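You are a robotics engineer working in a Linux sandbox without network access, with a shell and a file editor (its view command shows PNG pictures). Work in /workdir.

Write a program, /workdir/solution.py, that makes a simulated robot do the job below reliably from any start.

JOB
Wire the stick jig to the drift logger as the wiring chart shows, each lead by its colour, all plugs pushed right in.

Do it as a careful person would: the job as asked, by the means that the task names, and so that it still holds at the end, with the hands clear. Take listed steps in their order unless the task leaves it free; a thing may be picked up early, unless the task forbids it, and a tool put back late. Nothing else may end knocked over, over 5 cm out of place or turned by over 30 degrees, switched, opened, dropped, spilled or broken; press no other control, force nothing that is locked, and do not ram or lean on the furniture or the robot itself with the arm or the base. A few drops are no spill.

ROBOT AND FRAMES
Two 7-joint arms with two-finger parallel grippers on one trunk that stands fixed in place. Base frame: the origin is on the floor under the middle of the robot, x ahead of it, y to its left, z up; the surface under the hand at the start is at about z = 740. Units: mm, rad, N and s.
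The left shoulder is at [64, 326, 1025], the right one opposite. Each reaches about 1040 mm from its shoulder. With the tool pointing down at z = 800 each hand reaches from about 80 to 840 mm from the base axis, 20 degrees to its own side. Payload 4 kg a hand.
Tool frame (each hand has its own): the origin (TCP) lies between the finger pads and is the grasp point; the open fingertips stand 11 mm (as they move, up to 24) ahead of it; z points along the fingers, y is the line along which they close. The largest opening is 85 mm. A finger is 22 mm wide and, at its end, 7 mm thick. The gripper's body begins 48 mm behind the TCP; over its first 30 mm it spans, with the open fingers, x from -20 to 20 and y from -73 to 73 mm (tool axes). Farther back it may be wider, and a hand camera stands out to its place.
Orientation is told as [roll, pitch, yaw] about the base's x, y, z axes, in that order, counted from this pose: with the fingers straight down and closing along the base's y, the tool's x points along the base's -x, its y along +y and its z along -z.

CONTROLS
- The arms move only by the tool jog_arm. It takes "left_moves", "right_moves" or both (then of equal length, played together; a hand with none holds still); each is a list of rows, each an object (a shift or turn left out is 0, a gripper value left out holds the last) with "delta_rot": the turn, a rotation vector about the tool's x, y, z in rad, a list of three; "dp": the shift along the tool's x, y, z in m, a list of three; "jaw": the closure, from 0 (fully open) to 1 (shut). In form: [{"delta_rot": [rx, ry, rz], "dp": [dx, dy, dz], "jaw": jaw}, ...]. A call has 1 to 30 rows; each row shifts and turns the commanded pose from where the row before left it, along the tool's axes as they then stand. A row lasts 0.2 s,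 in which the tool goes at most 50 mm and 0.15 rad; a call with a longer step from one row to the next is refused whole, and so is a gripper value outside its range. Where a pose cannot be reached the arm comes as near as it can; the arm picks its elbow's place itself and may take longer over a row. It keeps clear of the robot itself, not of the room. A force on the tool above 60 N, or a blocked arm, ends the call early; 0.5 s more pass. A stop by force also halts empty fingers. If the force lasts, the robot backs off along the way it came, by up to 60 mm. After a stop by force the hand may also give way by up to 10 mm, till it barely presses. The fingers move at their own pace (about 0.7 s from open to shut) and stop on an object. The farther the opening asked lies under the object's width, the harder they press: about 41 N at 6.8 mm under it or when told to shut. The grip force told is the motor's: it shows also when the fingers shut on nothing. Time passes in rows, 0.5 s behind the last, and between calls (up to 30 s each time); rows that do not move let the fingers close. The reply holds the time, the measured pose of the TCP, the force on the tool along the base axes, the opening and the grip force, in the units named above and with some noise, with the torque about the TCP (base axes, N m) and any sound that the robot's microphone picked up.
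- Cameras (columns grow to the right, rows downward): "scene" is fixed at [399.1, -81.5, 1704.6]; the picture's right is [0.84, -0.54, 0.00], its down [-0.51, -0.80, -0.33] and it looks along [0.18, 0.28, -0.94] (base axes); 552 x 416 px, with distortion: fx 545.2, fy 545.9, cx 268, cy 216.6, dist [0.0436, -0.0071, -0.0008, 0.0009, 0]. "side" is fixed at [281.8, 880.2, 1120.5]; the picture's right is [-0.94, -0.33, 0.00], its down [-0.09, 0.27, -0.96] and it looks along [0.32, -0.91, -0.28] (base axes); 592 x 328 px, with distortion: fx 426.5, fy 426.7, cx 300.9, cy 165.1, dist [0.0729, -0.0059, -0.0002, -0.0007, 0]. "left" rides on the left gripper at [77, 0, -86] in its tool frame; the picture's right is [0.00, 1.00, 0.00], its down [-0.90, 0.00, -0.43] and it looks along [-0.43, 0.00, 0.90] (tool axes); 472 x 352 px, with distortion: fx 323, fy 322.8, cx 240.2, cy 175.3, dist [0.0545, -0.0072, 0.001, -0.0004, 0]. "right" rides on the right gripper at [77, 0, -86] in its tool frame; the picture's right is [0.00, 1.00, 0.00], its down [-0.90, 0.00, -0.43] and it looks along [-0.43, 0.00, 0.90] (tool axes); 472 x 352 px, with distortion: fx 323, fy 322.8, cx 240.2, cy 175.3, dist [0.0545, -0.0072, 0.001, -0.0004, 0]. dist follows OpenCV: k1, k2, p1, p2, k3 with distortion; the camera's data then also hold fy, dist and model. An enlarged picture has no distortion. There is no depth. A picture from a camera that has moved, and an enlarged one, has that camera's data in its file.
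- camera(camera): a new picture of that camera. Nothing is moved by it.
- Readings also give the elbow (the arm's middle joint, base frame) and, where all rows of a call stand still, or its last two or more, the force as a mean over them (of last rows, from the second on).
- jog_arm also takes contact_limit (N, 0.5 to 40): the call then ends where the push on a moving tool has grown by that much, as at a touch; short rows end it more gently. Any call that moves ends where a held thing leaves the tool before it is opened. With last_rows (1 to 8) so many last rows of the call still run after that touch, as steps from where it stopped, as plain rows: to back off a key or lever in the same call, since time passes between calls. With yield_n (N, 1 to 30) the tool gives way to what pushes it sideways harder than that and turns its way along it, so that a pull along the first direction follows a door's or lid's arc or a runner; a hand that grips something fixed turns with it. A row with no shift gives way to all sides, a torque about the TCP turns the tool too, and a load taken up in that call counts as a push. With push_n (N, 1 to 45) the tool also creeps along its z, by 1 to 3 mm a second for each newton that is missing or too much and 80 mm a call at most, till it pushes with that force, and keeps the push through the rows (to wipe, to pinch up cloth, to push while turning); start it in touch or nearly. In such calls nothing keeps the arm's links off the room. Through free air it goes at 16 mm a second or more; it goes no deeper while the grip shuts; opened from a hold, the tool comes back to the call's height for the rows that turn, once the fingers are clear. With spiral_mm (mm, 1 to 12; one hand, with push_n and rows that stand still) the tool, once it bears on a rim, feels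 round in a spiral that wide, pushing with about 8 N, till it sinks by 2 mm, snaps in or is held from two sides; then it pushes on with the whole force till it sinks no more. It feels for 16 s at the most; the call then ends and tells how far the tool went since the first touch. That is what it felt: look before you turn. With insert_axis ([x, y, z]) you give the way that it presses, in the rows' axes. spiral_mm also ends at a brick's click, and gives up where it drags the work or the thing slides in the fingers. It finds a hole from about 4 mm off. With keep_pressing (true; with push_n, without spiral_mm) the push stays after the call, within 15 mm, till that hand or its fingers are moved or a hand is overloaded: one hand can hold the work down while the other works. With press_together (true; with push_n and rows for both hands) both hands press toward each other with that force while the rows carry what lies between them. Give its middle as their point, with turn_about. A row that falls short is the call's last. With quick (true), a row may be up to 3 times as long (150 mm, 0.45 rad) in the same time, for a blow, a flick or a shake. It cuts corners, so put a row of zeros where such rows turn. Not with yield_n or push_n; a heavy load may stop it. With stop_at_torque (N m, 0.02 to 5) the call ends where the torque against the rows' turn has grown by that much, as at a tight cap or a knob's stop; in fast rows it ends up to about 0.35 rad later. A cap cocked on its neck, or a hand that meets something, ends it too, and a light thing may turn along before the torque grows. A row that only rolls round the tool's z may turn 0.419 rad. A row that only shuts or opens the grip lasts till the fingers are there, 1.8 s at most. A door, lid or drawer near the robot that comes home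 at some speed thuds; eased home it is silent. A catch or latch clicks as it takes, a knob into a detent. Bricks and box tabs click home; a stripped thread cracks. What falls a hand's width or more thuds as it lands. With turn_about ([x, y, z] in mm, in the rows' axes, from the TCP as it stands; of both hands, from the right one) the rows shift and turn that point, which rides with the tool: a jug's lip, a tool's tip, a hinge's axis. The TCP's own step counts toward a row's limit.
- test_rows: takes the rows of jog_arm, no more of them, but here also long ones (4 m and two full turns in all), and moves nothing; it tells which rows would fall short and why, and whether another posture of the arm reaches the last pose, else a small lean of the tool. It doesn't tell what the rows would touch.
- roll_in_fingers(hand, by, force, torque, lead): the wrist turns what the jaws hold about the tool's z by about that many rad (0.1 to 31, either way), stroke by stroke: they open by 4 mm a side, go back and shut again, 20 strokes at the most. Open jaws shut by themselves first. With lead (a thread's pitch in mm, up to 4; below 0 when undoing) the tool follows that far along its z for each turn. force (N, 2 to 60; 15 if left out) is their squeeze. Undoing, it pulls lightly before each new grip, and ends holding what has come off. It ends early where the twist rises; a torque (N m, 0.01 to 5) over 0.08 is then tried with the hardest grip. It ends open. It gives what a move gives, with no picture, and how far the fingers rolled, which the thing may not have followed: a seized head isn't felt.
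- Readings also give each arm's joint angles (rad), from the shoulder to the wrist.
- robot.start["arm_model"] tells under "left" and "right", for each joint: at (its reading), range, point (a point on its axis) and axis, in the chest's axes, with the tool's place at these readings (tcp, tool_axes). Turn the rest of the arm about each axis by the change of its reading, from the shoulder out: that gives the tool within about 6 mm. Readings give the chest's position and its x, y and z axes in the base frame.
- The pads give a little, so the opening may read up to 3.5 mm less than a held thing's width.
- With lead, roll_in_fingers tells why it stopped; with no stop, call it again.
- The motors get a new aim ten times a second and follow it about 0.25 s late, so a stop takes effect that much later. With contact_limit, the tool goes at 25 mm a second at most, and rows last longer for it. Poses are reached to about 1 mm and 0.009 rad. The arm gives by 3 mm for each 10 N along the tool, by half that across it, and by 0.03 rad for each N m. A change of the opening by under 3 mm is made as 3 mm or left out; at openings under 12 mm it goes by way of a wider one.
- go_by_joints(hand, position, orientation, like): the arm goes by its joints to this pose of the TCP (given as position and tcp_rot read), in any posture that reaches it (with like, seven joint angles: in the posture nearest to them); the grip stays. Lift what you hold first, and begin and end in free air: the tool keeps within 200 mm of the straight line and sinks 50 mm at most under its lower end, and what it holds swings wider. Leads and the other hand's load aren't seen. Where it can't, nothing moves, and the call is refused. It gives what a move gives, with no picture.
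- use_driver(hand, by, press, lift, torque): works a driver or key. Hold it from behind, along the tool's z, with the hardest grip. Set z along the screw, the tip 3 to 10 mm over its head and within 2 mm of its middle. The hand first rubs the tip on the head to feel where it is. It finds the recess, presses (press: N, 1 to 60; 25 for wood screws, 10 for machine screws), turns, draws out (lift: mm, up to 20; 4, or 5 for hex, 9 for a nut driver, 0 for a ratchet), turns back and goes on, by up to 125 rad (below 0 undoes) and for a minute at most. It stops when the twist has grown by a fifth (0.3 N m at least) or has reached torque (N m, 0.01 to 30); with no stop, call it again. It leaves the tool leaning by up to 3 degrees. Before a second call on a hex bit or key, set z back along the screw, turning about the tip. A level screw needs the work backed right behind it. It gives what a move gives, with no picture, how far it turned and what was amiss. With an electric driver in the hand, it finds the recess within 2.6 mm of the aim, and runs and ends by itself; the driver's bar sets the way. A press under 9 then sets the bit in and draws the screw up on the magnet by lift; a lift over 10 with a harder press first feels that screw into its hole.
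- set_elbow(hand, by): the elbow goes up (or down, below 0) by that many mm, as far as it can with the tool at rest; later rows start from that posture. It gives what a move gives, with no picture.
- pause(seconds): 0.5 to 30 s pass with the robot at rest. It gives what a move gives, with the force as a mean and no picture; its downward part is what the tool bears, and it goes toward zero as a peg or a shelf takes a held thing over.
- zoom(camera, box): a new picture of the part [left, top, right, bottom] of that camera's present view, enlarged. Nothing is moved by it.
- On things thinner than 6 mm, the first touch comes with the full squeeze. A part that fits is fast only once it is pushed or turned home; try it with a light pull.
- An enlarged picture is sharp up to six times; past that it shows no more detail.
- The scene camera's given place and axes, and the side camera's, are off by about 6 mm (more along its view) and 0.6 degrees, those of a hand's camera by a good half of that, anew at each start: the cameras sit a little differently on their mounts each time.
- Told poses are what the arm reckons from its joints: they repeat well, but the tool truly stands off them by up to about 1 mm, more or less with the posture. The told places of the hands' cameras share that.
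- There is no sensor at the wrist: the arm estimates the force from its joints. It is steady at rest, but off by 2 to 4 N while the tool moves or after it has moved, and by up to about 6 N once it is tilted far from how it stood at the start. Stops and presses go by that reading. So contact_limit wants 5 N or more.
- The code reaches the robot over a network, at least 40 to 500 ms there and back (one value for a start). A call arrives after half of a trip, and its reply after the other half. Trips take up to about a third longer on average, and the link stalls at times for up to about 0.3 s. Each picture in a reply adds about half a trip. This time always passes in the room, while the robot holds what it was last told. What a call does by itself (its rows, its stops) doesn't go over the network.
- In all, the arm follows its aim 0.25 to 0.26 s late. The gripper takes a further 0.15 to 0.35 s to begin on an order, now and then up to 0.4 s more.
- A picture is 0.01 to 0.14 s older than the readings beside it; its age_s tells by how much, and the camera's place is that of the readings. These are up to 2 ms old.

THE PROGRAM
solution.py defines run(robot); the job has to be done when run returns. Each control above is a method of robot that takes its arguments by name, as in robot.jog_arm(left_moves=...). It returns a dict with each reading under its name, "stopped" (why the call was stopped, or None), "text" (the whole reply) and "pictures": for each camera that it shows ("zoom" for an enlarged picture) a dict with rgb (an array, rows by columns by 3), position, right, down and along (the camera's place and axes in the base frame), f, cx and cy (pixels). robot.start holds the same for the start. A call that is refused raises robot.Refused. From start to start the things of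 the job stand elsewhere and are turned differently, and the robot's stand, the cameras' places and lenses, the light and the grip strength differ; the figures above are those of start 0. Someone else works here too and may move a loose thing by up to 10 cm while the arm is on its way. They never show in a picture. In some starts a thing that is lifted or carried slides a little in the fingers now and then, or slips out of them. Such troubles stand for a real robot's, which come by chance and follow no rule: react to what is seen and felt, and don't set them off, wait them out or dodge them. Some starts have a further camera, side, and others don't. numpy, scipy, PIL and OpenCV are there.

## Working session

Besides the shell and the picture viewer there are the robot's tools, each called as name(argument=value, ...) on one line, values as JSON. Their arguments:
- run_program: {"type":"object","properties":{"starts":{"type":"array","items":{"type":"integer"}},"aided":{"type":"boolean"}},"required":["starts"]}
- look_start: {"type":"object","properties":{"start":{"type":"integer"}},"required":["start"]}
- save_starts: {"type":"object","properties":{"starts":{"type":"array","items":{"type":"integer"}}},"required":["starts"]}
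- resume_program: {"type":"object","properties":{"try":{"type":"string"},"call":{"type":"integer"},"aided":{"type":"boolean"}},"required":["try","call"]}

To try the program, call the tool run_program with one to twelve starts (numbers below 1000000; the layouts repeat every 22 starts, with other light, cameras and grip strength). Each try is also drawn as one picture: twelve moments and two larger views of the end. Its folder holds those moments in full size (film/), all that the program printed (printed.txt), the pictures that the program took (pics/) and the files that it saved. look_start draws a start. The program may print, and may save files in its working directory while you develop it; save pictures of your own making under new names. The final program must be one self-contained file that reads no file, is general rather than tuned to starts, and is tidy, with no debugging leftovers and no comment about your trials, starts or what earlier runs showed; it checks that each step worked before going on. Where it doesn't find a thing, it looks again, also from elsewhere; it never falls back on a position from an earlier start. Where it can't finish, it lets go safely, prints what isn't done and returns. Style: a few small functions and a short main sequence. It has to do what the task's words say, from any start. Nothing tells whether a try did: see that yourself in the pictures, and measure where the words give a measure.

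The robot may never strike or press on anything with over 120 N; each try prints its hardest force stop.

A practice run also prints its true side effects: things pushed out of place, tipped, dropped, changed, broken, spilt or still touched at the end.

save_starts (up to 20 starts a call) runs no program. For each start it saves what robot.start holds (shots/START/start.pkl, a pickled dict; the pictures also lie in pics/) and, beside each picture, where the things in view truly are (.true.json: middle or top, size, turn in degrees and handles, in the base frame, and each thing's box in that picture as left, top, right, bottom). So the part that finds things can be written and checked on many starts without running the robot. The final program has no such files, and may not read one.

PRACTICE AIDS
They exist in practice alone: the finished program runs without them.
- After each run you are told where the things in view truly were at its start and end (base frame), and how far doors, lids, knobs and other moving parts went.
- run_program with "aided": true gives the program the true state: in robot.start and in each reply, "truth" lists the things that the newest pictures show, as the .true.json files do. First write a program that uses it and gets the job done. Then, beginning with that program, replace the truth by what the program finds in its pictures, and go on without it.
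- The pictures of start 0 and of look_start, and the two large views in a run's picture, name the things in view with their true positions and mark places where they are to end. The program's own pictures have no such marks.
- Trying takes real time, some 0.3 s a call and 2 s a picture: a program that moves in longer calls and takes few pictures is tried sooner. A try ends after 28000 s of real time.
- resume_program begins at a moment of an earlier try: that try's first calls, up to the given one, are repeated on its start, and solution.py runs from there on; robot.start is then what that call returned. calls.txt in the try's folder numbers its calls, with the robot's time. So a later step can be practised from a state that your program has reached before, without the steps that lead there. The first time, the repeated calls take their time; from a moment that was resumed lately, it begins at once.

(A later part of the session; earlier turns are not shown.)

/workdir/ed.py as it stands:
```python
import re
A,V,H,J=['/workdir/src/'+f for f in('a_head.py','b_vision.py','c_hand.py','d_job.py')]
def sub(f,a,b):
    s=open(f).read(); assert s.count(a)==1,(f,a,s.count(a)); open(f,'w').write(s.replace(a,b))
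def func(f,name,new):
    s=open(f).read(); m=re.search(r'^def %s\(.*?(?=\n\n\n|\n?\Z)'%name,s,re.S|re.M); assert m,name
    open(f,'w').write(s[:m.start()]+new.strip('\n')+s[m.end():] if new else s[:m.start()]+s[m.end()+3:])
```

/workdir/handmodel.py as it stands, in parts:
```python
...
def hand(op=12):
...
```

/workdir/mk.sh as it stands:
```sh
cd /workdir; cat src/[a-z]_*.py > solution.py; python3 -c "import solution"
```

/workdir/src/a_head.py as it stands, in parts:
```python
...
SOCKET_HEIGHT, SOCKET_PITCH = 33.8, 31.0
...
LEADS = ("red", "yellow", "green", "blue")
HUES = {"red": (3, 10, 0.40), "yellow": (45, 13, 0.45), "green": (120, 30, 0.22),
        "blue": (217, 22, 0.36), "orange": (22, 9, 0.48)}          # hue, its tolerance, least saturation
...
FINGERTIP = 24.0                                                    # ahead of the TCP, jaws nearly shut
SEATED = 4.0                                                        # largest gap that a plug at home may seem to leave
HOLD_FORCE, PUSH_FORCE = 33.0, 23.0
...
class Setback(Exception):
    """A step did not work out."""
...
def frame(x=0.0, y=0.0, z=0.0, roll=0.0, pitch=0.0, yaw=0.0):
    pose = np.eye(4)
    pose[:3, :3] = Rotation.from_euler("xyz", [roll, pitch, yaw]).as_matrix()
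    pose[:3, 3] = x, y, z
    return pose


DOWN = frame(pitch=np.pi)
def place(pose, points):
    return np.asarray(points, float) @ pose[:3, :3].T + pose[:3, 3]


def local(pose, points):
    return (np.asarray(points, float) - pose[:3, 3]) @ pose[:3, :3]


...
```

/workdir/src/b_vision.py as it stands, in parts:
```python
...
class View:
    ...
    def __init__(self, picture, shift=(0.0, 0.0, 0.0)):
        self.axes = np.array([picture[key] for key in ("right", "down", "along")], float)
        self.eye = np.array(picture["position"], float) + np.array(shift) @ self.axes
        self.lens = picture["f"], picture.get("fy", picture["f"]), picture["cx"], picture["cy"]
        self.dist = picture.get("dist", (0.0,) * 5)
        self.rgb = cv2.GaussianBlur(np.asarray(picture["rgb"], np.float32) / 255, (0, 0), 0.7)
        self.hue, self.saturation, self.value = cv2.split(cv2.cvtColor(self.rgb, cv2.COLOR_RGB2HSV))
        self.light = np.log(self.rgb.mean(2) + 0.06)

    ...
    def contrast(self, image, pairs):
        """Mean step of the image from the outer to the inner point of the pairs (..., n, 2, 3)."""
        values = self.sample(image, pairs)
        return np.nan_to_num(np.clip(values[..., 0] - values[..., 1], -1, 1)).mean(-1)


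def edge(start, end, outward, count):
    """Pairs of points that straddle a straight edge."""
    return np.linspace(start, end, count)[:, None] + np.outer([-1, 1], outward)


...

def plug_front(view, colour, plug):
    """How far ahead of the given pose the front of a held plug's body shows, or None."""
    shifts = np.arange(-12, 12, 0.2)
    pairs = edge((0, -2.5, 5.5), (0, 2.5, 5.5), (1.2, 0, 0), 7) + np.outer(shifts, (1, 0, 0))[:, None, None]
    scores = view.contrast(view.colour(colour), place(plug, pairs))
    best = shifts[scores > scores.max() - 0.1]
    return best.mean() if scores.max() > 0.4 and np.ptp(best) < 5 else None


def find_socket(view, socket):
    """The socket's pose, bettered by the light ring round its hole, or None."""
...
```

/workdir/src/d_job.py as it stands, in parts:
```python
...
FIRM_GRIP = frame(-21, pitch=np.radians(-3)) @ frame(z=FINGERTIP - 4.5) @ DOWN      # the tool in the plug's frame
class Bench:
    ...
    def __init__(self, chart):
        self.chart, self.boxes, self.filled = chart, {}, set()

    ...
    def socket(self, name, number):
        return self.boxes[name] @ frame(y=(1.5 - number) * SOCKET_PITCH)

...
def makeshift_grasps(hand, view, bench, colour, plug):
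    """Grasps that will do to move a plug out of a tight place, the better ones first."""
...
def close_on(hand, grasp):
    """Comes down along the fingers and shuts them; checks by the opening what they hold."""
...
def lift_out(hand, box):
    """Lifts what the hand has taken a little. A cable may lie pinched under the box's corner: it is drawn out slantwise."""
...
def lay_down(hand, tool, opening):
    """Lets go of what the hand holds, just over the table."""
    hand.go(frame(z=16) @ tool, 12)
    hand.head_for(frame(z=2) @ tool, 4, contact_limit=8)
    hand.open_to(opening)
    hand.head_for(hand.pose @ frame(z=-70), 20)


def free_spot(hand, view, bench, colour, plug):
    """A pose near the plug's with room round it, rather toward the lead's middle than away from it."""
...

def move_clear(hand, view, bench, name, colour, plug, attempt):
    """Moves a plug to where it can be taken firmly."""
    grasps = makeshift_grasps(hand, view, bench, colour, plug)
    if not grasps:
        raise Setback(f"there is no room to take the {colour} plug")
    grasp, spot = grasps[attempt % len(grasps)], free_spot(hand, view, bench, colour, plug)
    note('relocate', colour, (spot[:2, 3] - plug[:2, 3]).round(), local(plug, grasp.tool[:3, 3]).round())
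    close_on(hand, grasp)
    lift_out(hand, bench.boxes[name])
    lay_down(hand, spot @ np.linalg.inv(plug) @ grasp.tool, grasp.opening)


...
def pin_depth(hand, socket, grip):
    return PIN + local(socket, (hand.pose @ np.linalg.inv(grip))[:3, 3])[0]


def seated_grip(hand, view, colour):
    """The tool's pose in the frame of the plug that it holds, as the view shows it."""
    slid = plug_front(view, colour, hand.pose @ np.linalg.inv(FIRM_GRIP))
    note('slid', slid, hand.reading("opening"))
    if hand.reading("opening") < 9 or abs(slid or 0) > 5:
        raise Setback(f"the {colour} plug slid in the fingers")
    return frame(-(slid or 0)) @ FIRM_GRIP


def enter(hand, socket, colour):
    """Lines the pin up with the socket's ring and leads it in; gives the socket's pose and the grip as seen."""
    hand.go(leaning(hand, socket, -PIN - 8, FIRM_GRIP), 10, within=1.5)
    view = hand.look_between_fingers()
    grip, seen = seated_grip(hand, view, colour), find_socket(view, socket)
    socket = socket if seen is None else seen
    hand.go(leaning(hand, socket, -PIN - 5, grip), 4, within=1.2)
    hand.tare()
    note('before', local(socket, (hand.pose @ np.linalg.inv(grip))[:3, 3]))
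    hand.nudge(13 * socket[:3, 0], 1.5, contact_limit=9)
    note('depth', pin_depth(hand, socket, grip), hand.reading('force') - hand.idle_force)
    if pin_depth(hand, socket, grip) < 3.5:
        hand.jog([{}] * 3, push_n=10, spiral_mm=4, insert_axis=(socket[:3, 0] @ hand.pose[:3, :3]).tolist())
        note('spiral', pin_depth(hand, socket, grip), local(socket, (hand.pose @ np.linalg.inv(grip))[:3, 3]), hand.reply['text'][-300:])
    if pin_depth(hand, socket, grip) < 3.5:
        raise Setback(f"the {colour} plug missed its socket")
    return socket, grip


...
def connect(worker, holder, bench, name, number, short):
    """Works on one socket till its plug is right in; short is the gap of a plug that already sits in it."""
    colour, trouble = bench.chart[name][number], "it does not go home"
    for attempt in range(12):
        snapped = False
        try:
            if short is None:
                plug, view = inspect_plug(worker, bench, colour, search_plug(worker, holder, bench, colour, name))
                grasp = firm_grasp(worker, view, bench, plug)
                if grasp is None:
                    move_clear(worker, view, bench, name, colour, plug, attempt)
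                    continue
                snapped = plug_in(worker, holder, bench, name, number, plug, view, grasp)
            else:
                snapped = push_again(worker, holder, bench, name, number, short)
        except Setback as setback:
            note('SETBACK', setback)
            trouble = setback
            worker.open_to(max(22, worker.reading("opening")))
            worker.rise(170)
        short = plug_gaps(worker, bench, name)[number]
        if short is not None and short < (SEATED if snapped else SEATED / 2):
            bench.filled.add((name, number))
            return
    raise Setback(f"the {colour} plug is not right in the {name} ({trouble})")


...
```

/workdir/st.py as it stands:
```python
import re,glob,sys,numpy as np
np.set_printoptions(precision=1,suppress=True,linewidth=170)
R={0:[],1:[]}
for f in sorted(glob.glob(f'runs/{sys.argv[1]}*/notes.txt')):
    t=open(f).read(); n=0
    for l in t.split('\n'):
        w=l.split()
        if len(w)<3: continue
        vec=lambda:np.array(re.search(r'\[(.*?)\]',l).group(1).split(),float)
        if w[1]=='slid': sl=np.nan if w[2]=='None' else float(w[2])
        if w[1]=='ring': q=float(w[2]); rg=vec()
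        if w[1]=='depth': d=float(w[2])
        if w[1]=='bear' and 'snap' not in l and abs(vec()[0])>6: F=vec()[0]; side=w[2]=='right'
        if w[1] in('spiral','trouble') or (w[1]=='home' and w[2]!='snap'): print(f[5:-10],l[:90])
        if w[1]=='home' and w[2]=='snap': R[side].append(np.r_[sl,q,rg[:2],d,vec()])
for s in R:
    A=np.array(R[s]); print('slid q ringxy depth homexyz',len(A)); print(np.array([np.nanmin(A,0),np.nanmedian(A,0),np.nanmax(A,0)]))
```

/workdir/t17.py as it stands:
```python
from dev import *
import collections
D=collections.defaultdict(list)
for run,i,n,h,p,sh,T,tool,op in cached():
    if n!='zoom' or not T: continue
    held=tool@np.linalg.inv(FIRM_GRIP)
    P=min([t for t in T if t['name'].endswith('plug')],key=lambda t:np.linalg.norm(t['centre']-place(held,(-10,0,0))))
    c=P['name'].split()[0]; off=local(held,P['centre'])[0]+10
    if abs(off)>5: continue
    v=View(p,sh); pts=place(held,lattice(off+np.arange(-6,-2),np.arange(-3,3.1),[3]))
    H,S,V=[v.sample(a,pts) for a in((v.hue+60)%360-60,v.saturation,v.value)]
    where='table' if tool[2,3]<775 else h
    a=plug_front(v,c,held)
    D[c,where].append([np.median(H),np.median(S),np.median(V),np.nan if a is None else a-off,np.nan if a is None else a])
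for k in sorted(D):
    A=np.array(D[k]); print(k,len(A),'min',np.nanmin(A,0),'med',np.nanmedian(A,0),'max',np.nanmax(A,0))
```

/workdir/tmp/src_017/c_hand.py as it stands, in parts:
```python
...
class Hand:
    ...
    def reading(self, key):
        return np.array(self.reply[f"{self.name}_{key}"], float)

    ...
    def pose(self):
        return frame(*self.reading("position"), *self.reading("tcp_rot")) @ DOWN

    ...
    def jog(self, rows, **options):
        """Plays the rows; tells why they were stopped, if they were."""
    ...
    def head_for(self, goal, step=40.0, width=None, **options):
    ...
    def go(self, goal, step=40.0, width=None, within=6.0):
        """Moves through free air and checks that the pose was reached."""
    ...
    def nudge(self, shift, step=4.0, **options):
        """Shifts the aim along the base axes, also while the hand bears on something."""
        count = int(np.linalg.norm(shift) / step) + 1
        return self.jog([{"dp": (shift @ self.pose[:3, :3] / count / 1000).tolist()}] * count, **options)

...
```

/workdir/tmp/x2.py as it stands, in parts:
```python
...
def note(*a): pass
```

View /workdir/tmp/a.png

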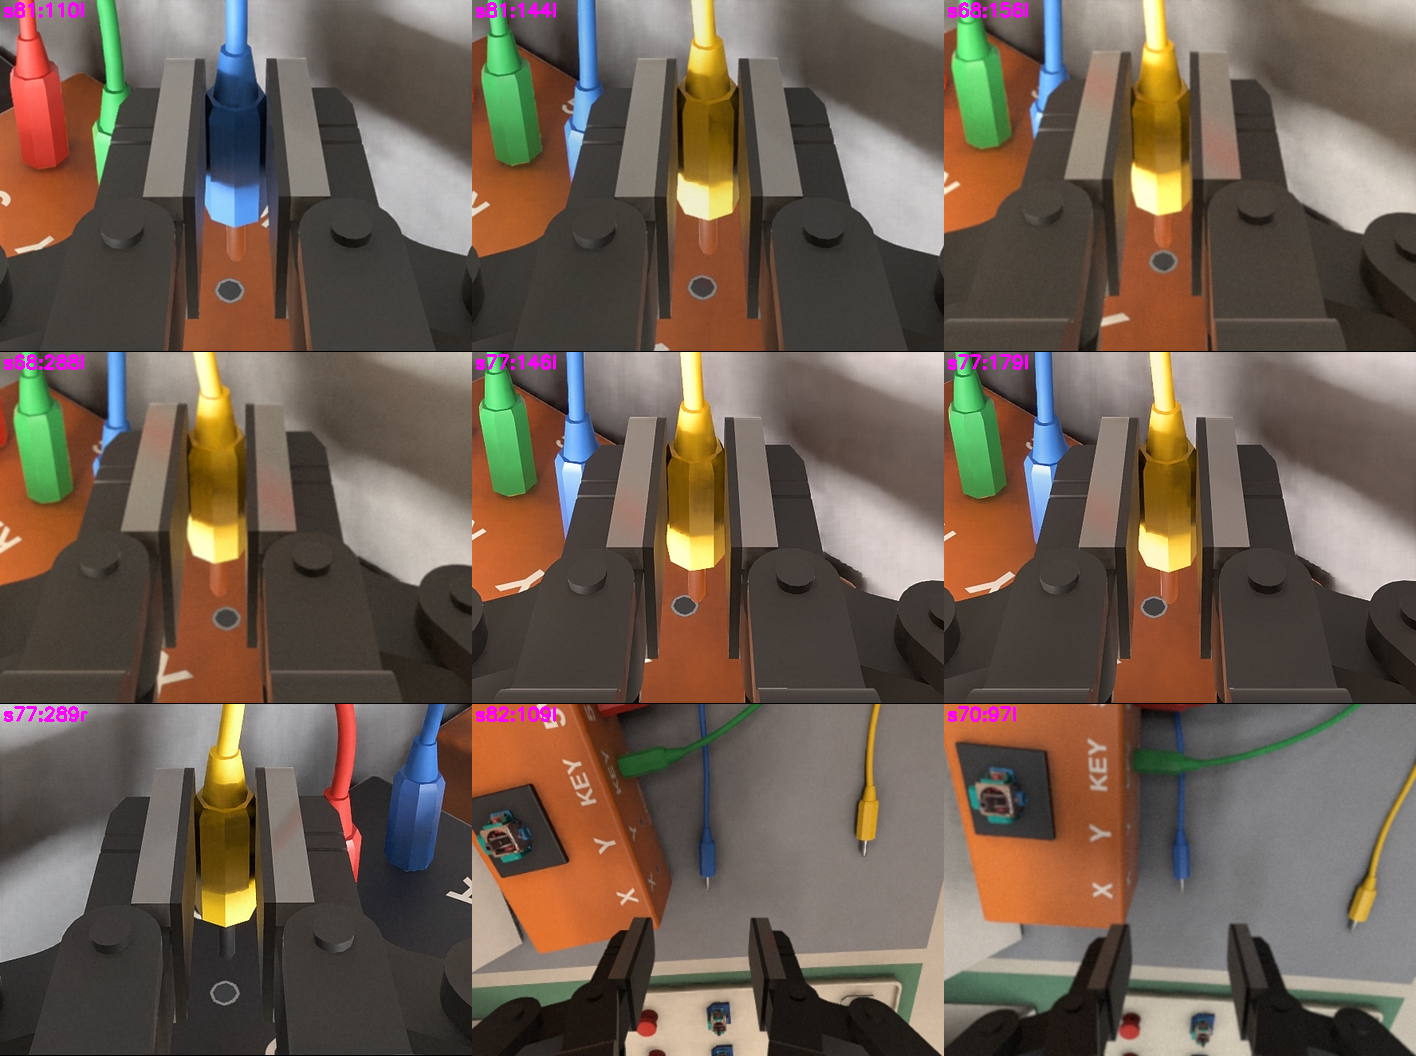

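```bash
cd /workdir && python3 - <<'E'
from ed import *
sub(A,'"yellow": (45, 13, 0.45)','"yellow": (48, 15, 0.40)')
func(V,'plug_front','''
def plug_front(view, colour, plug):
    """How far ahead of the given pose the front of a held plug's body shows; 0 where that is not plain."""
    shifts = np.arange(-8, 8, 0.2)
    pairs = edge((0, -2.5, 5.5), (0, 2.5, 5.5), (1.2, 0, 0), 7) + np.outer(shifts, (1, 0, 0))[:, None, None]
    glare = np.clip((view.rgb[..., 1] - 0.7) / 0.1, 0, 1)
    scores = view.contrast(np.maximum(view.colour(colour), glare), place(plug, pairs))
    best = shifts[scores > scores.max() - 0.1]
    return np.clip(best.mean(), -3, 3) if scores.max() > 0.4 and np.ptp(best) < 5 else 0.0
''')
func(J,'seated_grip','')
sub(J,'''    grip, seen = seated_grip(hand, view, colour), find_socket(view, socket)
''','''    if hand.reading("opening") < 9:
        raise Setback(f"the {colour} plug slid in the fingers")
    grip, seen = frame(-plug_front(view, colour, hand.pose @ np.linalg.inv(FIRM_GRIP))) @ FIRM_GRIP, find_socket(view, socket)
    note('slid', FIRM_GRIP[0, 3] - grip[0, 3], hand.reading("opening"))
''')
sub(J,'self.chart, self.boxes, self.filled = chart, {}, set()','self.chart, self.boxes, self.filled, self.slid_back = chart, {}, set(), set()')
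func(J,'move_clear','''
def slide_back(hand, bench, name, number):
    """Slides the box back from a plug that lies too close before it. Behind the box there is room for that once."""
    if name in bench.slid_back:
        raise Setback("there is no room for the fingers")
    box, across = bench.boxes[name], hand.side * max(15, hand.side * (1.5 - number) * SOCKET_PITCH)
    tool = box @ frame(-15, across, -15, pitch=-0.2) @ frame(z=FINGERTIP) @ DOWN
    hand.go(tool @ frame(z=-80), width=0)
    hand.go(tool @ frame(z=-25), 15, within=2)
    if hand.head_for(tool, 4, contact_limit=8):
        raise Setback("something is in the way of the fingers")
    bench.slid_back.add(name)
    hand.nudge(21 * box[:3, 0], 2, contact_limit=20)
    note('slide', hand.reading('force'))
    hand.go(tool @ frame(z=-80), 15)


def move_clear(hand, view, bench, name, number, plug, attempt):
    """Moves a plug to where it can be taken firmly, or makes room to do so."""
    colour = bench.chart[name][number]
    grasps = makeshift_grasps(hand, view, bench, colour, plug)
    if not grasps:
        slide_back(hand, bench, name, number)
        return
    grasp, spot = grasps[attempt % len(grasps)], free_spot(hand, view, bench, colour, plug)
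    note('relocate', colour, (spot[:2, 3] - plug[:2, 3]).round(), local(plug, grasp.tool[:3, 3]).round())
    close_on(hand, grasp)
    lift_out(hand, bench.boxes[name])
    lay_down(hand, spot @ np.linalg.inv(plug) @ grasp.tool, grasp.opening)
''')
sub(J,'''                    move_clear(worker, view, bench, name, colour, plug, attempt)
                    continue
                snapped =''','''                    move_clear(worker, view, bench, name, number, plug, attempt)
                else:
                    snapped =''')
E
sed -i 's/if abs(off)>5: continue/if abs(off)>5 or tool[2,3]<775: continue/; s/np.nan if a is None else a-off,np.nan if a is None else a/a-off,a,off,a==0/' t17.py; python3 t17.py; cat runs/022_*/notes.txt | grep " seen" | sed 's/np.float32//g' | awk '{print $3}' | tr -d '[(,)]' | sort -n | head -12 | tr '\n' ' '; echo; cat runs/022_*/notes.txt | grep " gap" | awk '{print $7}' | sort -n | head -8 | tr '\n' ' '; echo;  cat runs/022_*/notes.txt | grep " gap" | awk '{print $5}' | sort -n | sed -n '1p;$p'; python3 st.py 022 | tail -30 | cut -c1-200
```

```text
('blue', 'left') 22 min [213.49   0.45   0.29  -1.8   -3.    -2.24   0.  ] med [217.84   0.59   0.7   -0.23  -1.25  -1.22   0.  ] max [220.97   0.65   0.96   2.31   1.7    1.1    0.  ]
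('blue', 'right') 20 min [214.05   0.57   0.42  -2.14  -3.    -2.23   0.  ] med [216.05   0.68   0.68  -0.75  -0.7   -0.01   0.  ] max [217.52   0.71   0.99   1.42   0.8    1.64   0.  ]
('green', 'left') 24 min [103.58   0.48   0.2   -2.69  -3.    -3.46   0.  ] med [127.57   0.55   0.5   -0.11  -1.25  -1.29   0.  ] max [134.92   0.61   0.73   1.89   0.2    1.04   0.  ]
('green', 'right') 18 min [116.98   0.49   0.21  -1.88  -2.9   -2.76   0.  ] med [132.65   0.57   0.46  -0.08  -1.4   -0.96   0.  ] max [137.39   0.6    0.69   2.66   0.6    1.02   0.  ]
('red', 'left') 24 min [ 2.85  0.64  0.43 -1.74 -2.4  -2.87  0.  ] med [ 4.33  0.77  0.73 -0.24 -1.5  -1.19  0.  ] max [6.11 0.81 0.96 1.35 0.8  1.2  0.  ]
('red', 'right') 22 min [ 1.8   0.67  0.27 -2.53 -2.9  -2.58  0.  ] med [ 3.87  0.76  0.62 -0.42 -1.25 -0.58  0.  ] max [6.49 0.82 1.   1.58 1.   0.9  0.  ]
('yellow', 'left') 38 min [38.64  0.22  0.4  -1.5  -3.   -3.03  0.  ] med [48.53  0.64  0.93  0.05 -1.4  -1.38  0.  ] max [59.68  0.84  1.    2.21  0.7   1.24  0.  ]
('yellow', 'right') 22 min [39.71  0.71  0.35 -2.14 -3.   -2.91  0.  ] med [45.62  0.83  0.76 -0.48 -1.5  -1.29  0.  ] max [51.18  0.88  1.    1.59 -0.1  -0.12  0.  ]
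0.95 0.95 0.96 0.97 0.98 0.98 0.98 0.98 0.98 0.99 0.99 0.99 
0.71 0.71 0.72 0.73 0.74 0.75 0.75 0.79 
-1.19
1.66
022_start81  45 spiral 5.83 [-6.2  0.2  0.8] 3]
022_start81 144 trouble the yellow plug slid in the fingers
022_start81 177 trouble the yellow plug slid in the fingers
022_start81 210 trouble the yellow plug slid in the fingers
022_start81 243 trouble the yellow plug slid in the fingers
022_start81 277 trouble the yellow plug slid in the fingers
022_start81 310 trouble the yellow plug slid in the fingers
022_start81 343 trouble the yellow plug slid in the fingers
022_start81 376 trouble the yellow plug slid in the fingers
022_start81 409 trouble the yellow plug slid in the fingers
022_start81 443 trouble the yellow plug slid in the fingers
022_start81 476 trouble the yellow plug slid in the fingers
022_start81 509 trouble the yellow plug slid in the fingers
022_start82  45 spiral 6.15 [-5.8  1.   0.7] , -6.283]
022_start82  56 home  [-5.1  1.1  0.4]
022_start82  92 spiral 6.95 [-5.   0.9  0.8] -0.44, 1.342, -0.572, 0.274, -0.246]
022_start84  46 spiral 6.75 [-5.2 -0.2  0.7] , -6.283]
022_start84 188 spiral 5.35 [-6.7 -1.3  0.6] the right tool went since the first touch: [5.7, -2.6, 2.
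022_start84 223 spiral 5.02 [-7.  -1.  -0.1] -0.524]
022_start84 260 spiral 4.06 [-7.9 -2.5  1.2] -0.524]
022_start84 294 spiral 7.19 [-4.8  0.2 -1. ] 82, 0.658, 0.909, 2.737]
022_start84 302 home  [-3.8  0.3 -1.3]
slid q ringxy depth homexyz 45
[[-3.9  0.5 -3.2 -5.1 -2.8 -2.2 -1.4 -0.6]
 [-1.6  0.6  1.2 -1.   4.9 -0.3 -0.5 -0.1]
 [ 1.8  0.6  3.4  2.8  7.4  2.   2.9  2.8]]
slid q ringxy depth homexyz 40
[[-3.2  0.4 -7.3 -3.2 -5.  -2.8 -2.5 -2. ]
 [-1.4  0.6 -1.4  2.   5.1 -0.2 -0.2 -0.2]
 [ 0.8  0.6  0.4  4.   6.8  4.6  2.   1.7]]
```

```bash
cd /workdir && cat > st2.py <<'E'
import glob,re,sys,numpy as np
np.set_printoptions(precision=1,suppress=True,linewidth=200)
for f in sorted(glob.glob(f'runs/{sys.argv[1]}*/notes.txt')):
    out=[];cur=''
    for l in open(f):
        w=l.split()
        if len(w)<2: continue
        v=lambda: np.array(re.search(r'\[(.*?)\]',l).group(1).split(),float)
        if w[1]=='depth': cur='%.0f'%float(w[2])
        if w[1]=='spiral': cur+='s%.0f'%float(w[2])
        if w[1]=='home':
            if 'snap' in l: out.append(cur+'(%.0f,%.0f)'%tuple(v()[1:])); cur=''
            else: cur+='R'
        if w[1]=='relocate': out.append('mv')
        if w[1]=='slide': out.append('SLIDE')
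        if w[1]=='SETBACK': out.append('!')
    print(f[5:-10],' '.join(out))
E
python3 st2.py 022; sh mk.sh
```

```text
022_start67 6(-0,-0) 6(-1,0) 6(-0,0) 5(-0,1) 5(-0,0) 5(0,0) 6(-0,1) 7(0,-0)
022_start68 6(-1,-0) 6(-1,-0) mv 5(-1,-0) ! ! ! ! 7(-1,0) 5(1,-2) 5(1,-2) 5(2,-2) 5(2,-2)
022_start70 -1s7(-1,-0) 3s7(-1,-1) ! ! ! ! mv 6(-1,-0) 6(-1,-0) mv 5(-1,0) -3s4R(-2,1) -3s5R(-2,2) 5(-1,0)
022_start73 2s9(-0,-0) 6(-1,-0) mv 6(-0,-0) 4(0,0) mv 5(-1,-1) 6(-1,-0) 6(-0,-1) 6(-1,-0)
022_start75 5(1,0) 5(0,0) mv 5(1,1) 6(0,0) mv 6(0,-0) 6(0,0) 6(1,-0) 6(1,-0)
022_start77 5(1,-0) 3s7(1,-0) 5(1,-0) ! -3s4(1,-0) 6(2,0) -0s7(1,0) ! 6(1,0) 6(1,0)
022_start78 4(-0,-0) 5(-0,0) mv -2s6(-0,0) -1s6(-0,-0) mv 5(-0,-1) 5(-0,-0) 5(-1,-0) 6(-0,-0)
022_start79 5(-1,0) 6(-1,-0) 6(-1,0) 6(-0,-0) -1s6R(0,-1) -2s6(-1,1) 5(-1,0) 4(-1,1)
022_start80 6(-0,0) 6(-0,1) mv 7(-0,-0) 6(-1,-0) mv -3s5(-1,-0) -4s5(-2,0) -3s5(-2,-0) -4s4R(-2,-0)
022_start81 -2s6(-1,0) 5(-1,-0) 4(-0,0) ! ! ! ! ! ! ! ! ! ! ! !
022_start82 0s6R(3,3) 1s7(1,0) ! ! ! ! ! ! ! ! ! ! ! !
022_start84 -1s7(-1,-0) 4(-1,-0) 4(-0,0) 6(-1,0) -1s5(-0,-1) -3s5(-1,-0) -5s4(-2,1) 2s7R(0,-2)
```

```bash
cd /workdir && python3 - <<'E'
from ed import *
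s=open(J).read()
i=s.index("    if pin_depth(hand, socket, grip) < 3.5:\n        hand.jog([{}] * 3"); j=s.index("    return socket, grip")
s=s[:i]+'''    for width in (4, 7):
        if pin_depth(hand, socket, grip) < ENTERED:
            hand.jog([{}] * 3, push_n=10, spiral_mm=width, insert_axis=(socket[:3, 0] @ hand.pose[:3, :3]).tolist())
            note('spiral', pin_depth(hand, socket, grip), local(socket, (hand.pose @ np.linalg.inv(grip))[:3, 3]), hand.reply['text'][-300:])
'''+s[j:]
s=s.replace('''        if pin_depth(hand, socket, grip) < 3.5:
            raise Setback("the plug is not in its socket")''','''        if pin_depth(hand, socket, grip) < ENTERED:
            raise Setback("the pin missed the socket")''')
open(J,'w').write(s)
sub(A,'SEATED = 4.0 ','ENTERED = 3.5                                                       # least depth of a pin that has found its hole\nSEATED = 4.0 ')
E
sh mk.sh; sed -n '/^def enter/,/^def push_home/p' src/d_job.py
```

```text
def enter(hand, socket, colour):
    """Lines the pin up with the socket's ring and leads it in; gives the socket's pose and the grip as seen."""
    hand.go(leaning(hand, socket, -PIN - 8, FIRM_GRIP), 10, within=1.5)
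    view = hand.look_between_fingers()
    if hand.reading("opening") < 9:
        raise Setback(f"the {colour} plug slid in the fingers")
    grip, seen = frame(-plug_front(view, colour, hand.pose @ np.linalg.inv(FIRM_GRIP))) @ FIRM_GRIP, find_socket(view, socket)
    note('slid', FIRM_GRIP[0, 3] - grip[0, 3], hand.reading("opening"))
    socket = socket if seen is None else seen
    hand.go(leaning(hand, socket, -PIN - 5, grip), 4, within=1.2)
    hand.tare()
    note('before', local(socket, (hand.pose @ np.linalg.inv(grip))[:3, 3]))
    hand.nudge(13 * socket[:3, 0], 1.5, contact_limit=9)
    note('depth', pin_depth(hand, socket, grip), hand.reading('force') - hand.idle_force)
    for width in (4, 7):
        if pin_depth(hand, socket, grip) < ENTERED:
            hand.jog([{}] * 3, push_n=10, spiral_mm=width, insert_axis=(socket[:3, 0] @ hand.pose[:3, :3]).tolist())
            note('spiral', pin_depth(hand, socket, grip), local(socket, (hand.pose @ np.linalg.inv(grip))[:3, 3]), hand.reply['text'][-300:])
    return socket, grip


def push_home(hand, socket, grip):
```

run_program(starts=[104,103,92,87,83,85,66,69,71,86], aided=true)

```text
start 104: the program ran to its end; ended at 594 s after 356 calls; force stops 0; side effects: none; picture: runs/023_start104/film.png
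truly, at the start (base frame, mm): yellow lead middle [535.0, -31.0, 742.0]; yellow plug middle [529.0, 159.0, 746.0], turned -178.0 degrees; yellow plug middle [544.0, -220.0, 746.0], turned -178.0 degrees; blue lead middle [626.0, -11.0, 742.0]; blue plug middle [637.0, 178.0, 746.0], turned 176.0 degrees; blue plug middle [614.0, -200.0, 746.0], turned 176.0 degrees; green lead middle [495.0, -29.0, 742.0]; green plug middle [497.0, 161.0, 746.0], turned 180.0 degrees; green plug middle [495.0, -218.0, 746.0], turned 180.0 degrees; red lead middle [576.0, 23.0, 742.0]; red plug middle [574.0, 212.0, 746.0], turned -179.0 degrees; red plug middle [580.0, -166.0, 746.0], turned -179.0 degrees; button pad middle [517.0, 327.0, 755.0], turned -90.0 degrees; stick jig middle [713.0, 130.0, 785.0], turned -81.0 degrees; menu key strip middle [577.0, 354.0, 754.0], turned -90.0 degrees; plug-in stick module middle [639.0, 327.0, 756.0], turned -90.0 degrees
truly, at the end (base frame, mm): yellow lead middle [594.0, 49.0, 762.0]; yellow plug middle [669.0, 171.0, 774.0], turned 97.0 degrees; yellow plug middle [690.0, -63.0, 774.0], turned -82.0 degrees; blue lead middle [588.0, 51.0, 757.0]; blue plug middle [673.0, 141.0, 774.0], turned 97.0 degrees; blue plug middle [690.0, -1.0, 774.0], turned -80.0 degrees; green lead middle [592.0, 6.0, 762.0]; green plug middle [677.0, 110.0, 774.0], turned 97.0 degrees; green plug middle [690.0, -94.0, 774.0], turned -84.0 degrees; red lead middle [589.0, 9.0, 757.0]; red plug middle [681.0, 79.0, 774.0], turned 97.0 degrees; red plug middle [690.0, -32.0, 774.0], turned -86.0 degrees; lock ring middle [542.0, -321.0, 773.0], turned -90.0 degrees; direction pad middle [517.0, 381.0, 754.0], turned -90.0 degrees; button pad middle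 [517.0, 327.0, 755.0], turned -90.0 degrees; handheld middle [530.0, -405.0, 760.0], turned -90.0 degrees
All four leads are wired as the chart shows.
356 calls;

start 103: the program ran to its end; ended at 710 s after 492 calls; force stops 0; side effects: none; picture: runs/023_start103/film.png
truly, at the start (base frame, mm): yellow lead middle [534.0, 146.0, 742.0]; yellow plug middle [540.0, 335.0, 746.0], turned 178.0 degrees; yellow plug middle [529.0, -44.0, 746.0], turned 178.0 degrees; blue lead middle [657.0, 160.0, 742.0]; blue plug middle [681.0, 347.0, 746.0], turned 171.0 degrees; blue plug middle [622.0, -26.0, 746.0], turned 169.0 degrees; green lead middle [499.0, 58.0, 742.0]; green plug middle [497.0, 247.0, 746.0], turned -179.0 degrees; green plug middle [503.0, -132.0, 746.0], turned -179.0 degrees; red lead middle [640.0, 162.0, 743.0]; red plug middle [605.0, 348.0, 746.0], turned -171.0 degrees; red plug middle [666.0, -25.0, 746.0], turned -180.0 degrees; button pad middle [517.0, 427.0, 755.0], turned -90.0 degrees; lock ring middle [542.0, -221.0, 773.0], turned -90.0 degrees; direction pad middle [517.0, 481.0, 754.0], turned -90.0 degrees; menu key strip middle [577.0, 454.0, 754.0], turned -90.0 degrees
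truly, at the end (base frame, mm): yellow lead middle [589.0, 150.0, 761.0]; yellow plug middle [658.0, 267.0, 774.0], turned 96.0 degrees; yellow plug middle [689.0, 37.0, 774.0], turned -96.0 degrees; blue lead middle [578.0, 157.0, 759.0]; blue plug middle [661.0, 236.0, 774.0], turned 95.0 degrees; blue plug middle [690.0, 99.0, 774.0], turned 89.0 degrees; green lead middle [585.0, 100.0, 760.0]; green plug middle [664.0, 205.0, 774.0], turned 96.0 degrees; green plug middle [689.0, 6.0, 774.0], turned -42.0 degrees; red lead middle [585.0, 103.0, 754.0]; red plug middle [667.0, 175.0, 774.0], turned 95.0 degrees; red plug middle [689.0, 68.0, 774.0], turned 87.0 degrees; lock ring middle [542.0, -221.0, 773.0], turned -90.0 degrees; handheld middle [530.0, -305.0, 760.0], turned -90.0 degrees; button pad middle [517.0, 427.0, 755.0], turned -90.0 degrees; lock ring middle [542.0, -389.0, 773.0], turned -90.0 degrees
Not done: -0.0023529411764706687 is not a number from 0 to 1.
491 calls; 387 yellow plug is no longer where it was se; 413 yellow plug is no longer where it was se; 442 something is in way of fingers; 461 something is in way of fingers; 489 yellow plug was not found

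start 92: the program ran to its end; ended at 546 s after 374 calls; force stops 0; side effects: none; picture: runs/023_start92/film.png
truly, at the start (base frame, mm): yellow lead middle [532.0, 5.0, 742.0]; yellow plug middle [535.0, 195.0, 746.0], turned 179.0 degrees; yellow plug middle [531.0, -184.0, 746.0], turned 179.0 degrees; blue lead middle [689.0, -18.0, 742.0]; blue plug middle [670.0, 171.0, 746.0], turned -174.0 degrees; blue plug middle [710.0, -206.0, 746.0], turned -174.0 degrees; green lead middle [486.0, 29.0, 742.0]; green plug middle [487.0, 218.0, 746.0], turned -180.0 degrees; green plug middle [487.0, -161.0, 746.0], turned -180.0 degrees; red lead middle [587.0, -6.0, 742.0]; red plug middle [579.0, 183.0, 746.0], turned -177.0 degrees; red plug middle [598.0, -195.0, 746.0], turned -177.0 degrees; lock ring middle [542.0, -321.0, 773.0], turned -90.0 degrees; new stick middle [655.0, -293.0, 762.0], turned -90.0 degrees; button pad middle [517.0, 327.0, 755.0], turned -90.0 degrees; handheld middle [530.0, -405.0, 760.0], turned -90.0 degrees
truly, at the end (base frame, mm): yellow lead middle [610.0, 48.0, 764.0]; yellow plug middle [702.0, 164.0, 774.0], turned 89.0 degrees; yellow plug middle [690.0, -63.0, 774.0], turned -89.0 degrees; blue lead middle [600.0, 52.0, 759.0]; blue plug middle [701.0, 133.0, 774.0], turned 88.0 degrees; blue plug middle [690.0, -2.0, 774.0], turned -81.0 degrees; green lead middle [603.0, 10.0, 764.0]; green plug middle [700.0, 102.0, 774.0], turned 88.0 degrees; green plug middle [690.0, -94.0, 774.0], turned -83.0 degrees; red lead middle [604.0, 19.0, 763.0]; red plug middle [700.0, 71.0, 774.0], turned 88.0 degrees; red plug middle [690.0, -33.0, 774.0], turned -86.0 degrees; lock ring middle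 [542.0, -321.0, 773.0], turned -90.0 degrees; direction pad middle [517.0, 381.0, 754.0], turned -90.0 degrees; button pad middle [517.0, 327.0, 755.0], turned -90.0 degrees; handheld middle [530.0, -405.0, 760.0], turned -90.0 degrees
All four leads are wired as the chart shows.
374 calls;

start 87: the program ran to its end; ended at 575 s after 342 calls; force stops 0; side effects: none; picture: runs/023_start87/film.png
truly, at the start (base frame, mm): yellow lead middle [531.0, -12.0, 742.0]; yellow plug middle [521.0, 177.0, 746.0], turned -177.0 degrees; yellow plug middle [542.0, -201.0, 746.0], turned -177.0 degrees; blue lead middle [661.0, 20.0, 742.0]; blue plug middle [615.0, 204.0, 746.0], turned -166.0 degrees; blue plug middle [706.0, -164.0, 746.0], turned -166.0 degrees; green lead middle [487.0, 61.0, 742.0]; green plug middle [482.0, 250.0, 746.0], turned -178.0 degrees; green plug middle [495.0, -128.0, 746.0], turned -178.0 degrees; red lead middle [558.0, 61.0, 742.0]; red plug middle [554.0, 251.0, 746.0], turned -178.0 degrees; red plug middle [564.0, -128.0, 746.0], turned -179.0 degrees; button pad middle [517.0, 327.0, 755.0], turned -90.0 degrees; direction pad middle [517.0, 381.0, 754.0], turned -90.0 degrees; menu key strip middle [577.0, 354.0, 754.0], turned -90.0 degrees; keys tray middle [611.0, 354.0, 744.0], turned -90.0 degrees
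truly, at the end (base frame, mm): yellow lead middle [590.0, 45.0, 762.0]; yellow plug middle [663.0, 166.0, 774.0], turned 99.0 degrees; yellow plug middle [689.0, -63.0, 774.0], turned -80.0 degrees; blue lead middle [587.0, 42.0, 756.0]; blue plug middle [668.0, 136.0, 774.0], turned 98.0 degrees; blue plug middle [689.0, -1.0, 774.0], turned -84.0 degrees; green lead middle [589.0, 1.0, 763.0]; green plug middle [673.0, 105.0, 774.0], turned 99.0 degrees; green plug middle [690.0, -94.0, 774.0], turned 100.0 degrees; red lead middle [585.0, 11.0, 756.0]; red plug middle [677.0, 74.0, 774.0], turned 99.0 degrees; red plug middle [690.0, -32.0, 774.0], turned -89.0 degrees; lock ring middle [542.0, -321.0, 773.0], turned -90.0 degrees; direction pad middle [517.0, 381.0, 754.0], turned -90.0 degrees; button pad middle [517.0, 327.0, 755.0], turned -90.0 degrees; handheld middle [530.0, -405.0, 760.0], turned -90.0 degrees
All four leads are wired as the chart shows.
342 calls;

start 83: the program ran to its end; ended at 650 s after 435 calls; force stops 0; side effects: none; picture: runs/023_start83/film.png
truly, at the start (base frame, mm): yellow lead middle [531.0, 108.0, 742.0]; yellow plug middle [541.0, 298.0, 746.0], turned 177.0 degrees; yellow plug middle [522.0, -81.0, 746.0], turned 177.0 degrees; blue lead middle [598.0, 19.0, 742.0]; blue plug middle [614.0, 208.0, 746.0], turned 175.0 degrees; blue plug middle [582.0, -170.0, 746.0], turned 175.0 degrees; green lead middle [506.0, 30.0, 742.0]; green plug middle [494.0, 219.0, 746.0], turned -176.0 degrees; green plug middle [521.0, -159.0, 746.0], turned -176.0 degrees; red lead middle [701.0, -52.0, 742.0]; red plug middle [654.0, 132.0, 746.0], turned -165.0 degrees; red plug middle [749.0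, -235.0, 746.0], turned -166.0 degrees; button pad middle [517.0, 377.0, 755.0], turned -90.0 degrees; menu key strip middle [577.0, 404.0, 754.0], turned -90.0 degrees; direction pad middle [517.0, 431.0, 754.0], turned -90.0 degrees; plug-in stick module middle [639.0, 377.0, 756.0], turned -90.0 degrees
truly, at the end (base frame, mm): yellow lead middle [589.0, 126.0, 758.0]; yellow plug middle [690.0, 214.0, 774.0], turned 90.0 degrees; yellow plug middle [669.0, 17.0, 774.0], turned -104.0 degrees; blue lead middle [595.0, 126.0, 758.0]; blue plug middle [690.0, 184.0, 774.0], turned 89.0 degrees; blue plug middle [690.0, 75.0, 774.0], turned -108.0 degrees; green lead middle [580.0, 90.0, 759.0]; green plug middle [690.0, 152.0, 774.0], turned 90.0 degrees; green plug middle [659.0, -12.0, 774.0], turned -90.0 degrees; red lead middle [659.0, 38.0, 760.0]; red plug middle [690.0, 122.0, 774.0], turned 90.0 degrees; red plug middle [680.0, 46.0, 774.0], turned -109.0 degrees; lock ring middle [542.0, -271.0, 773.0], turned -90.0 degrees; button pad middle [517.0, 377.0, 755.0], turned -90.0 degrees; direction pad middle [517.0, 431.0, 754.0], turned -90.0 degrees; handheld middle [530.0, -355.0, 760.0], turned -90.0 degrees
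All four leads are wired as the chart shows.
435 calls;

start 85: the program ran to its end; ended at 575 s after 359 calls; force stops 0; side effects: none; picture: runs/023_start85/film.png
truly, at the start (base frame, mm): yellow lead middle [520.0, -38.0, 742.0]; yellow plug middle [552.0, 148.0, 746.0], turned 171.0 degrees; yellow plug middle [480.0, -223.0, 746.0], turned 169.0 degrees; blue lead middle [664.0, 22.0, 742.0]; blue plug middle [660.0, 211.0, 746.0], turned -179.0 degrees; blue plug middle [668.0, -167.0, 746.0], turned -179.0 degrees; green lead middle [513.0, 2.0, 743.0]; green plug middle [509.0, 191.0, 746.0], turned 180.0 degrees; green plug middle [520.0, -187.0, 746.0], turned 178.0 degrees; red lead middle [576.0, 44.0, 742.0]; red plug middle [584.0, 234.0, 746.0], turned 178.0 degrees; red plug middle [569.0, -145.0, 746.0], turned 178.0 degrees; button pad middle [517.0, 327.0, 755.0], turned -90.0 degrees; menu key strip middle [577.0, 354.0, 754.0], turned -90.0 degrees; direction pad middle [517.0, 381.0, 754.0], turned -90.0 degrees; plug-in stick module middle [639.0, 327.0, 756.0], turned -90.0 degrees
truly, at the end (base frame, mm): yellow lead middle [604.0, 52.0, 764.0]; yellow plug middle [690.0, 165.0, 774.0], turned 90.0 degrees; yellow plug middle [690.0, -63.0, 774.0], turned -89.0 degrees; blue lead middle [594.0, 56.0, 758.0]; blue plug middle [690.0, 134.0, 774.0], turned 90.0 degrees; blue plug middle [690.0, -1.0, 774.0], turned -85.0 degrees; green lead middle [597.0, 4.0, 760.0]; green plug middle [690.0, 103.0, 774.0], turned 90.0 degrees; green plug middle [690.0, -94.0, 774.0], turned -96.0 degrees; red lead middle [595.0, 11.0, 757.0]; red plug middle [690.0, 72.0, 774.0], turned 90.0 degrees; red plug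 middle [690.0, -32.0, 774.0], turned -88.0 degrees; lock ring middle [542.0, -321.0, 773.0], turned -90.0 degrees; direction pad middle [517.0, 381.0, 754.0], turned -90.0 degrees; button pad middle [517.0, 327.0, 755.0], turned -90.0 degrees; handheld middle [530.0, -405.0, 760.0], turned -90.0 degrees
All four leads are wired as the chart shows.
359 calls;

start 66: the program ran to its end; ended at 549 s after 343 calls; force stops 0; side effects: none; picture: runs/023_start66/film.png
truly, at the start (base frame, mm): yellow lead middle [541.0, 155.0, 742.0]; yellow plug middle [541.0, 345.0, 746.0], turned -180.0 degrees; yellow plug middle [542.0, -34.0, 746.0], turned -180.0 degrees; blue lead middle [670.0, 154.0, 742.0]; blue plug middle [673.0, 343.0, 746.0], turned 179.0 degrees; blue plug middle [666.0, -36.0, 746.0], turned 179.0 degrees; green lead middle [495.0, 105.0, 742.0]; green plug middle [484.0, 294.0, 746.0], turned -176.0 degrees; green plug middle [508.0, -84.0, 746.0], turned -176.0 degrees; red lead middle [593.0, 153.0, 742.0]; red plug middle [603.0, 343.0, 746.0], turned 177.0 degrees; red plug middle [584.0, -36.0, 746.0], turned 177.0 degrees; lock ring middle [542.0, -221.0, 773.0], turned -90.0 degrees; button pad middle [517.0, 427.0, 755.0], turned -90.0 degrees; new stick middle [655.0, -193.0, 762.0], turned -90.0 degrees; handheld middle [530.0, -305.0, 760.0], turned -90.0 degrees
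truly, at the end (base frame, mm): yellow lead middle [588.0, 139.0, 762.0]; yellow plug middle [662.0, 258.0, 774.0], turned 101.0 degrees; yellow plug middle [690.0, 37.0, 774.0], turned 86.0 degrees; blue lead middle [588.0, 139.0, 759.0]; blue plug middle [668.0, 228.0, 774.0], turned 100.0 degrees; blue plug middle [689.0, 99.0, 774.0], turned 89.0 degrees; green lead middle [588.0, 97.0, 764.0]; green plug middle [674.0, 197.0, 774.0], turned 101.0 degrees; green plug middle [689.0, 6.0, 774.0], turned -82.0 degrees; red lead middle [590.0, 94.0, 758.0]; red plug middle [680.0, 167.0, 774.0], turned 100.0 degrees; red plug middle [689.0, 68.0, 774.0], turned -86.0 degrees; lock ring middle [542.0, -221.0, 773.0], turned -90.0 degrees; handheld middle [530.0, -305.0, 760.0], turned -90.0 degrees; button pad middle [517.0, 427.0, 755.0], turned -90.0 degrees; lock ring middle [542.0, -389.0, 773.0], turned -90.0 degrees
All four leads are wired as the chart shows.
343 calls;

start 69: the program ran to its end; ended at 535 s after 330 calls; force stops 0; side effects: none; picture: runs/023_start69/film.png
truly, at the start (base frame, mm): yellow lead middle [529.0, 32.0, 742.0]; yellow plug middle [524.0, 221.0, 746.0], turned -178.0 degrees; yellow plug middle [535.0, -158.0, 746.0], turned -178.0 degrees; blue lead middle [630.0, 19.0, 742.0]; blue plug middle [622.0, 209.0, 746.0], turned -178.0 degrees; blue plug middle [636.0, -170.0, 746.0], turned -178.0 degrees; green lead middle [483.0, 33.0, 742.0]; green plug middle [486.0, 223.0, 746.0], turned 179.0 degrees; green plug middle [482.0, -156.0, 746.0], turned 179.0 degrees; red lead middle [579.0, 16.0, 742.0]; red plug middle [577.0, 206.0, 746.0], turned -179.0 degrees; red plug middle [581.0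, -173.0, 746.0], turned -179.0 degrees; button pad middle [517.0, 327.0, 755.0], turned -90.0 degrees; direction pad middle [517.0, 381.0, 754.0], turned -90.0 degrees; menu key strip middle [577.0, 354.0, 754.0], turned -90.0 degrees; plug-in stick module middle [639.0, 327.0, 756.0], turned -90.0 degrees
truly, at the end (base frame, mm): yellow lead middle [604.0, 46.0, 763.0]; yellow plug middle [689.0, 165.0, 774.0], turned 90.0 degrees; yellow plug middle [690.0, -63.0, 774.0], turned -79.0 degrees; blue lead middle [595.0, 56.0, 757.0]; blue plug middle [689.0, 134.0, 774.0], turned 90.0 degrees; blue plug middle [690.0, -1.0, 774.0], turned 89.0 degrees; green lead middle [598.0, 7.0, 761.0]; green plug middle [689.0, 103.0, 774.0], turned 90.0 degrees; green plug middle [690.0, -94.0, 774.0], turned -82.0 degrees; red lead middle [600.0, 15.0, 761.0]; red plug middle [690.0, 72.0, 774.0], turned 90.0 degrees; red plug middle [689.0, -32.0, 774.0], turned 80.0 degrees; lock ring middle [542.0, -321.0, 773.0], turned -90.0 degrees; direction pad middle [517.0, 381.0, 754.0], turned -90.0 degrees; button pad middle [517.0, 327.0, 755.0], turned -90.0 degrees; handheld middle [530.0, -405.0, 760.0], turned -90.0 degrees
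All four leads are wired as the chart shows.
330 calls;

start 71: the program ran to its end; ended at 529 s after 330 calls; force stops 0; side effects: none; picture: runs/023_start71/film.png
truly, at the start (base frame, mm): yellow lead middle [528.0, 24.0, 742.0]; yellow plug middle [537.0, 213.0, 746.0], turned 178.0 degrees; yellow plug middle [522.0, -166.0, 746.0], turned 178.0 degrees; blue lead middle [623.0, 107.0, 742.0]; blue plug middle [612.0, 296.0, 746.0], turned -175.0 degrees; blue plug middle [639.0, -81.0, 746.0], turned -179.0 degrees; green lead middle [494.0, 104.0, 742.0]; green plug middle [502.0, 294.0, 746.0], turned 178.0 degrees; green plug middle [488.0, -85.0, 746.0], turned 178.0 degrees; red lead middle [632.0, 28.0, 743.0]; red plug middle [650.0, 216.0, 746.0], turned -179.0 degrees; red plug middle [611.0, -159.0, 746.0], turned -179.0 degrees; lock ring middle [542.0, -271.0, 773.0], turned -90.0 degrees; button pad middle [517.0, 377.0, 755.0], turned -90.0 degrees; new stick middle [655.0, -243.0, 762.0], turned -90.0 degrees; direction pad middle [517.0, 431.0, 754.0], turned -90.0 degrees
truly, at the end (base frame, mm): yellow lead middle [604.0, 98.0, 764.0]; yellow plug middle [687.0, 221.0, 774.0], turned 89.0 degrees; yellow plug middle [690.0, -13.0, 774.0], turned -89.0 degrees; blue lead middle [592.0, 117.0, 757.0]; blue plug middle [686.0, 190.0, 774.0], turned 88.0 degrees; blue plug middle [690.0, 48.0, 774.0], turned 88.0 degrees; green lead middle [597.0, 60.0, 761.0]; green plug middle [685.0, 159.0, 774.0], turned 89.0 degrees; green plug middle [690.0, -44.0, 774.0], turned -88.0 degrees; red lead middle [600.0, 59.0, 761.0]; red plug middle [685.0, 128.0, 774.0], turned 88.0 degrees; red plug middle [690.0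, 17.0, 774.0], turned 84.0 degrees; lock ring middle [542.0, -271.0, 773.0], turned -90.0 degrees; button pad middle [517.0, 377.0, 755.0], turned -90.0 degrees; direction pad middle [517.0, 431.0, 754.0], turned -90.0 degrees; handheld middle [530.0, -355.0, 760.0], turned -90.0 degrees
All four leads are wired as the chart shows.
330 calls;

start 86: the program ran to its end; ended at 559 s after 358 calls; force stops 0; side effects: none; picture: runs/023_start86/film.png
truly, at the start (base frame, mm): yellow lead middle [536.0, -18.0, 742.0]; yellow plug middle [530.0, 172.0, 746.0], turned -178.0 degrees; yellow plug middle [543.0, -207.0, 746.0], turned -178.0 degrees; blue lead middle [680.0, -71.0, 742.0]; blue plug middle [616.0, 107.0, 746.0], turned -161.0 degrees; blue plug middle [743.0, -250.0, 746.0], turned -161.0 degrees; green lead middle [489.0, -25.0, 742.0]; green plug middle [492.0, 165.0, 746.0], turned 179.0 degrees; green plug middle [486.0, -214.0, 746.0], turned 179.0 degrees; red lead middle [561.0, 56.0, 742.0]; red plug middle [568.0, 245.0, 746.0], turned 178.0 degrees; red plug middle [556.0, -133.0, 746.0], turned 178.0 degrees; button pad middle [517.0, 327.0, 755.0], turned -90.0 degrees; menu key strip middle [577.0, 354.0, 754.0], turned -90.0 degrees; direction pad middle [517.0, 381.0, 754.0], turned -90.0 degrees; plug-in stick module middle [639.0, 327.0, 756.0], turned -90.0 degrees
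truly, at the end (base frame, mm): yellow lead middle [582.0, 32.0, 760.0]; yellow plug middle [650.0, 154.0, 774.0], turned 106.0 degrees; yellow plug middle [690.0, -63.0, 774.0], turned -87.0 degrees; blue lead middle [587.0, 26.0, 755.0]; blue plug middle [659.0, 124.0, 774.0], turned 106.0 degrees; blue plug middle [690.0, -1.0, 774.0], turned 89.0 degrees; green lead middle [585.0, -10.0, 762.0]; green plug middle [667.0, 94.0, 774.0], turned 106.0 degrees; green plug middle [690.0, -94.0, 774.0], turned -89.0 degrees; red lead middle [585.0, -1.0, 757.0]; red plug middle [676.0, 64.0, 774.0], turned 106.0 degrees; red plug middle [689.0, -32.0, 774.0], turned -89.0 degrees; lock ring middle [542.0, -321.0, 773.0], turned -90.0 degrees; direction pad middle [517.0, 381.0, 754.0], turned -90.0 degrees; button pad middle [517.0, 327.0, 755.0], turned -90.0 degrees; handheld middle [530.0, -405.0, 760.0], turned -90.0 degrees
All four leads are wired as the chart shows.
358 calls;
```

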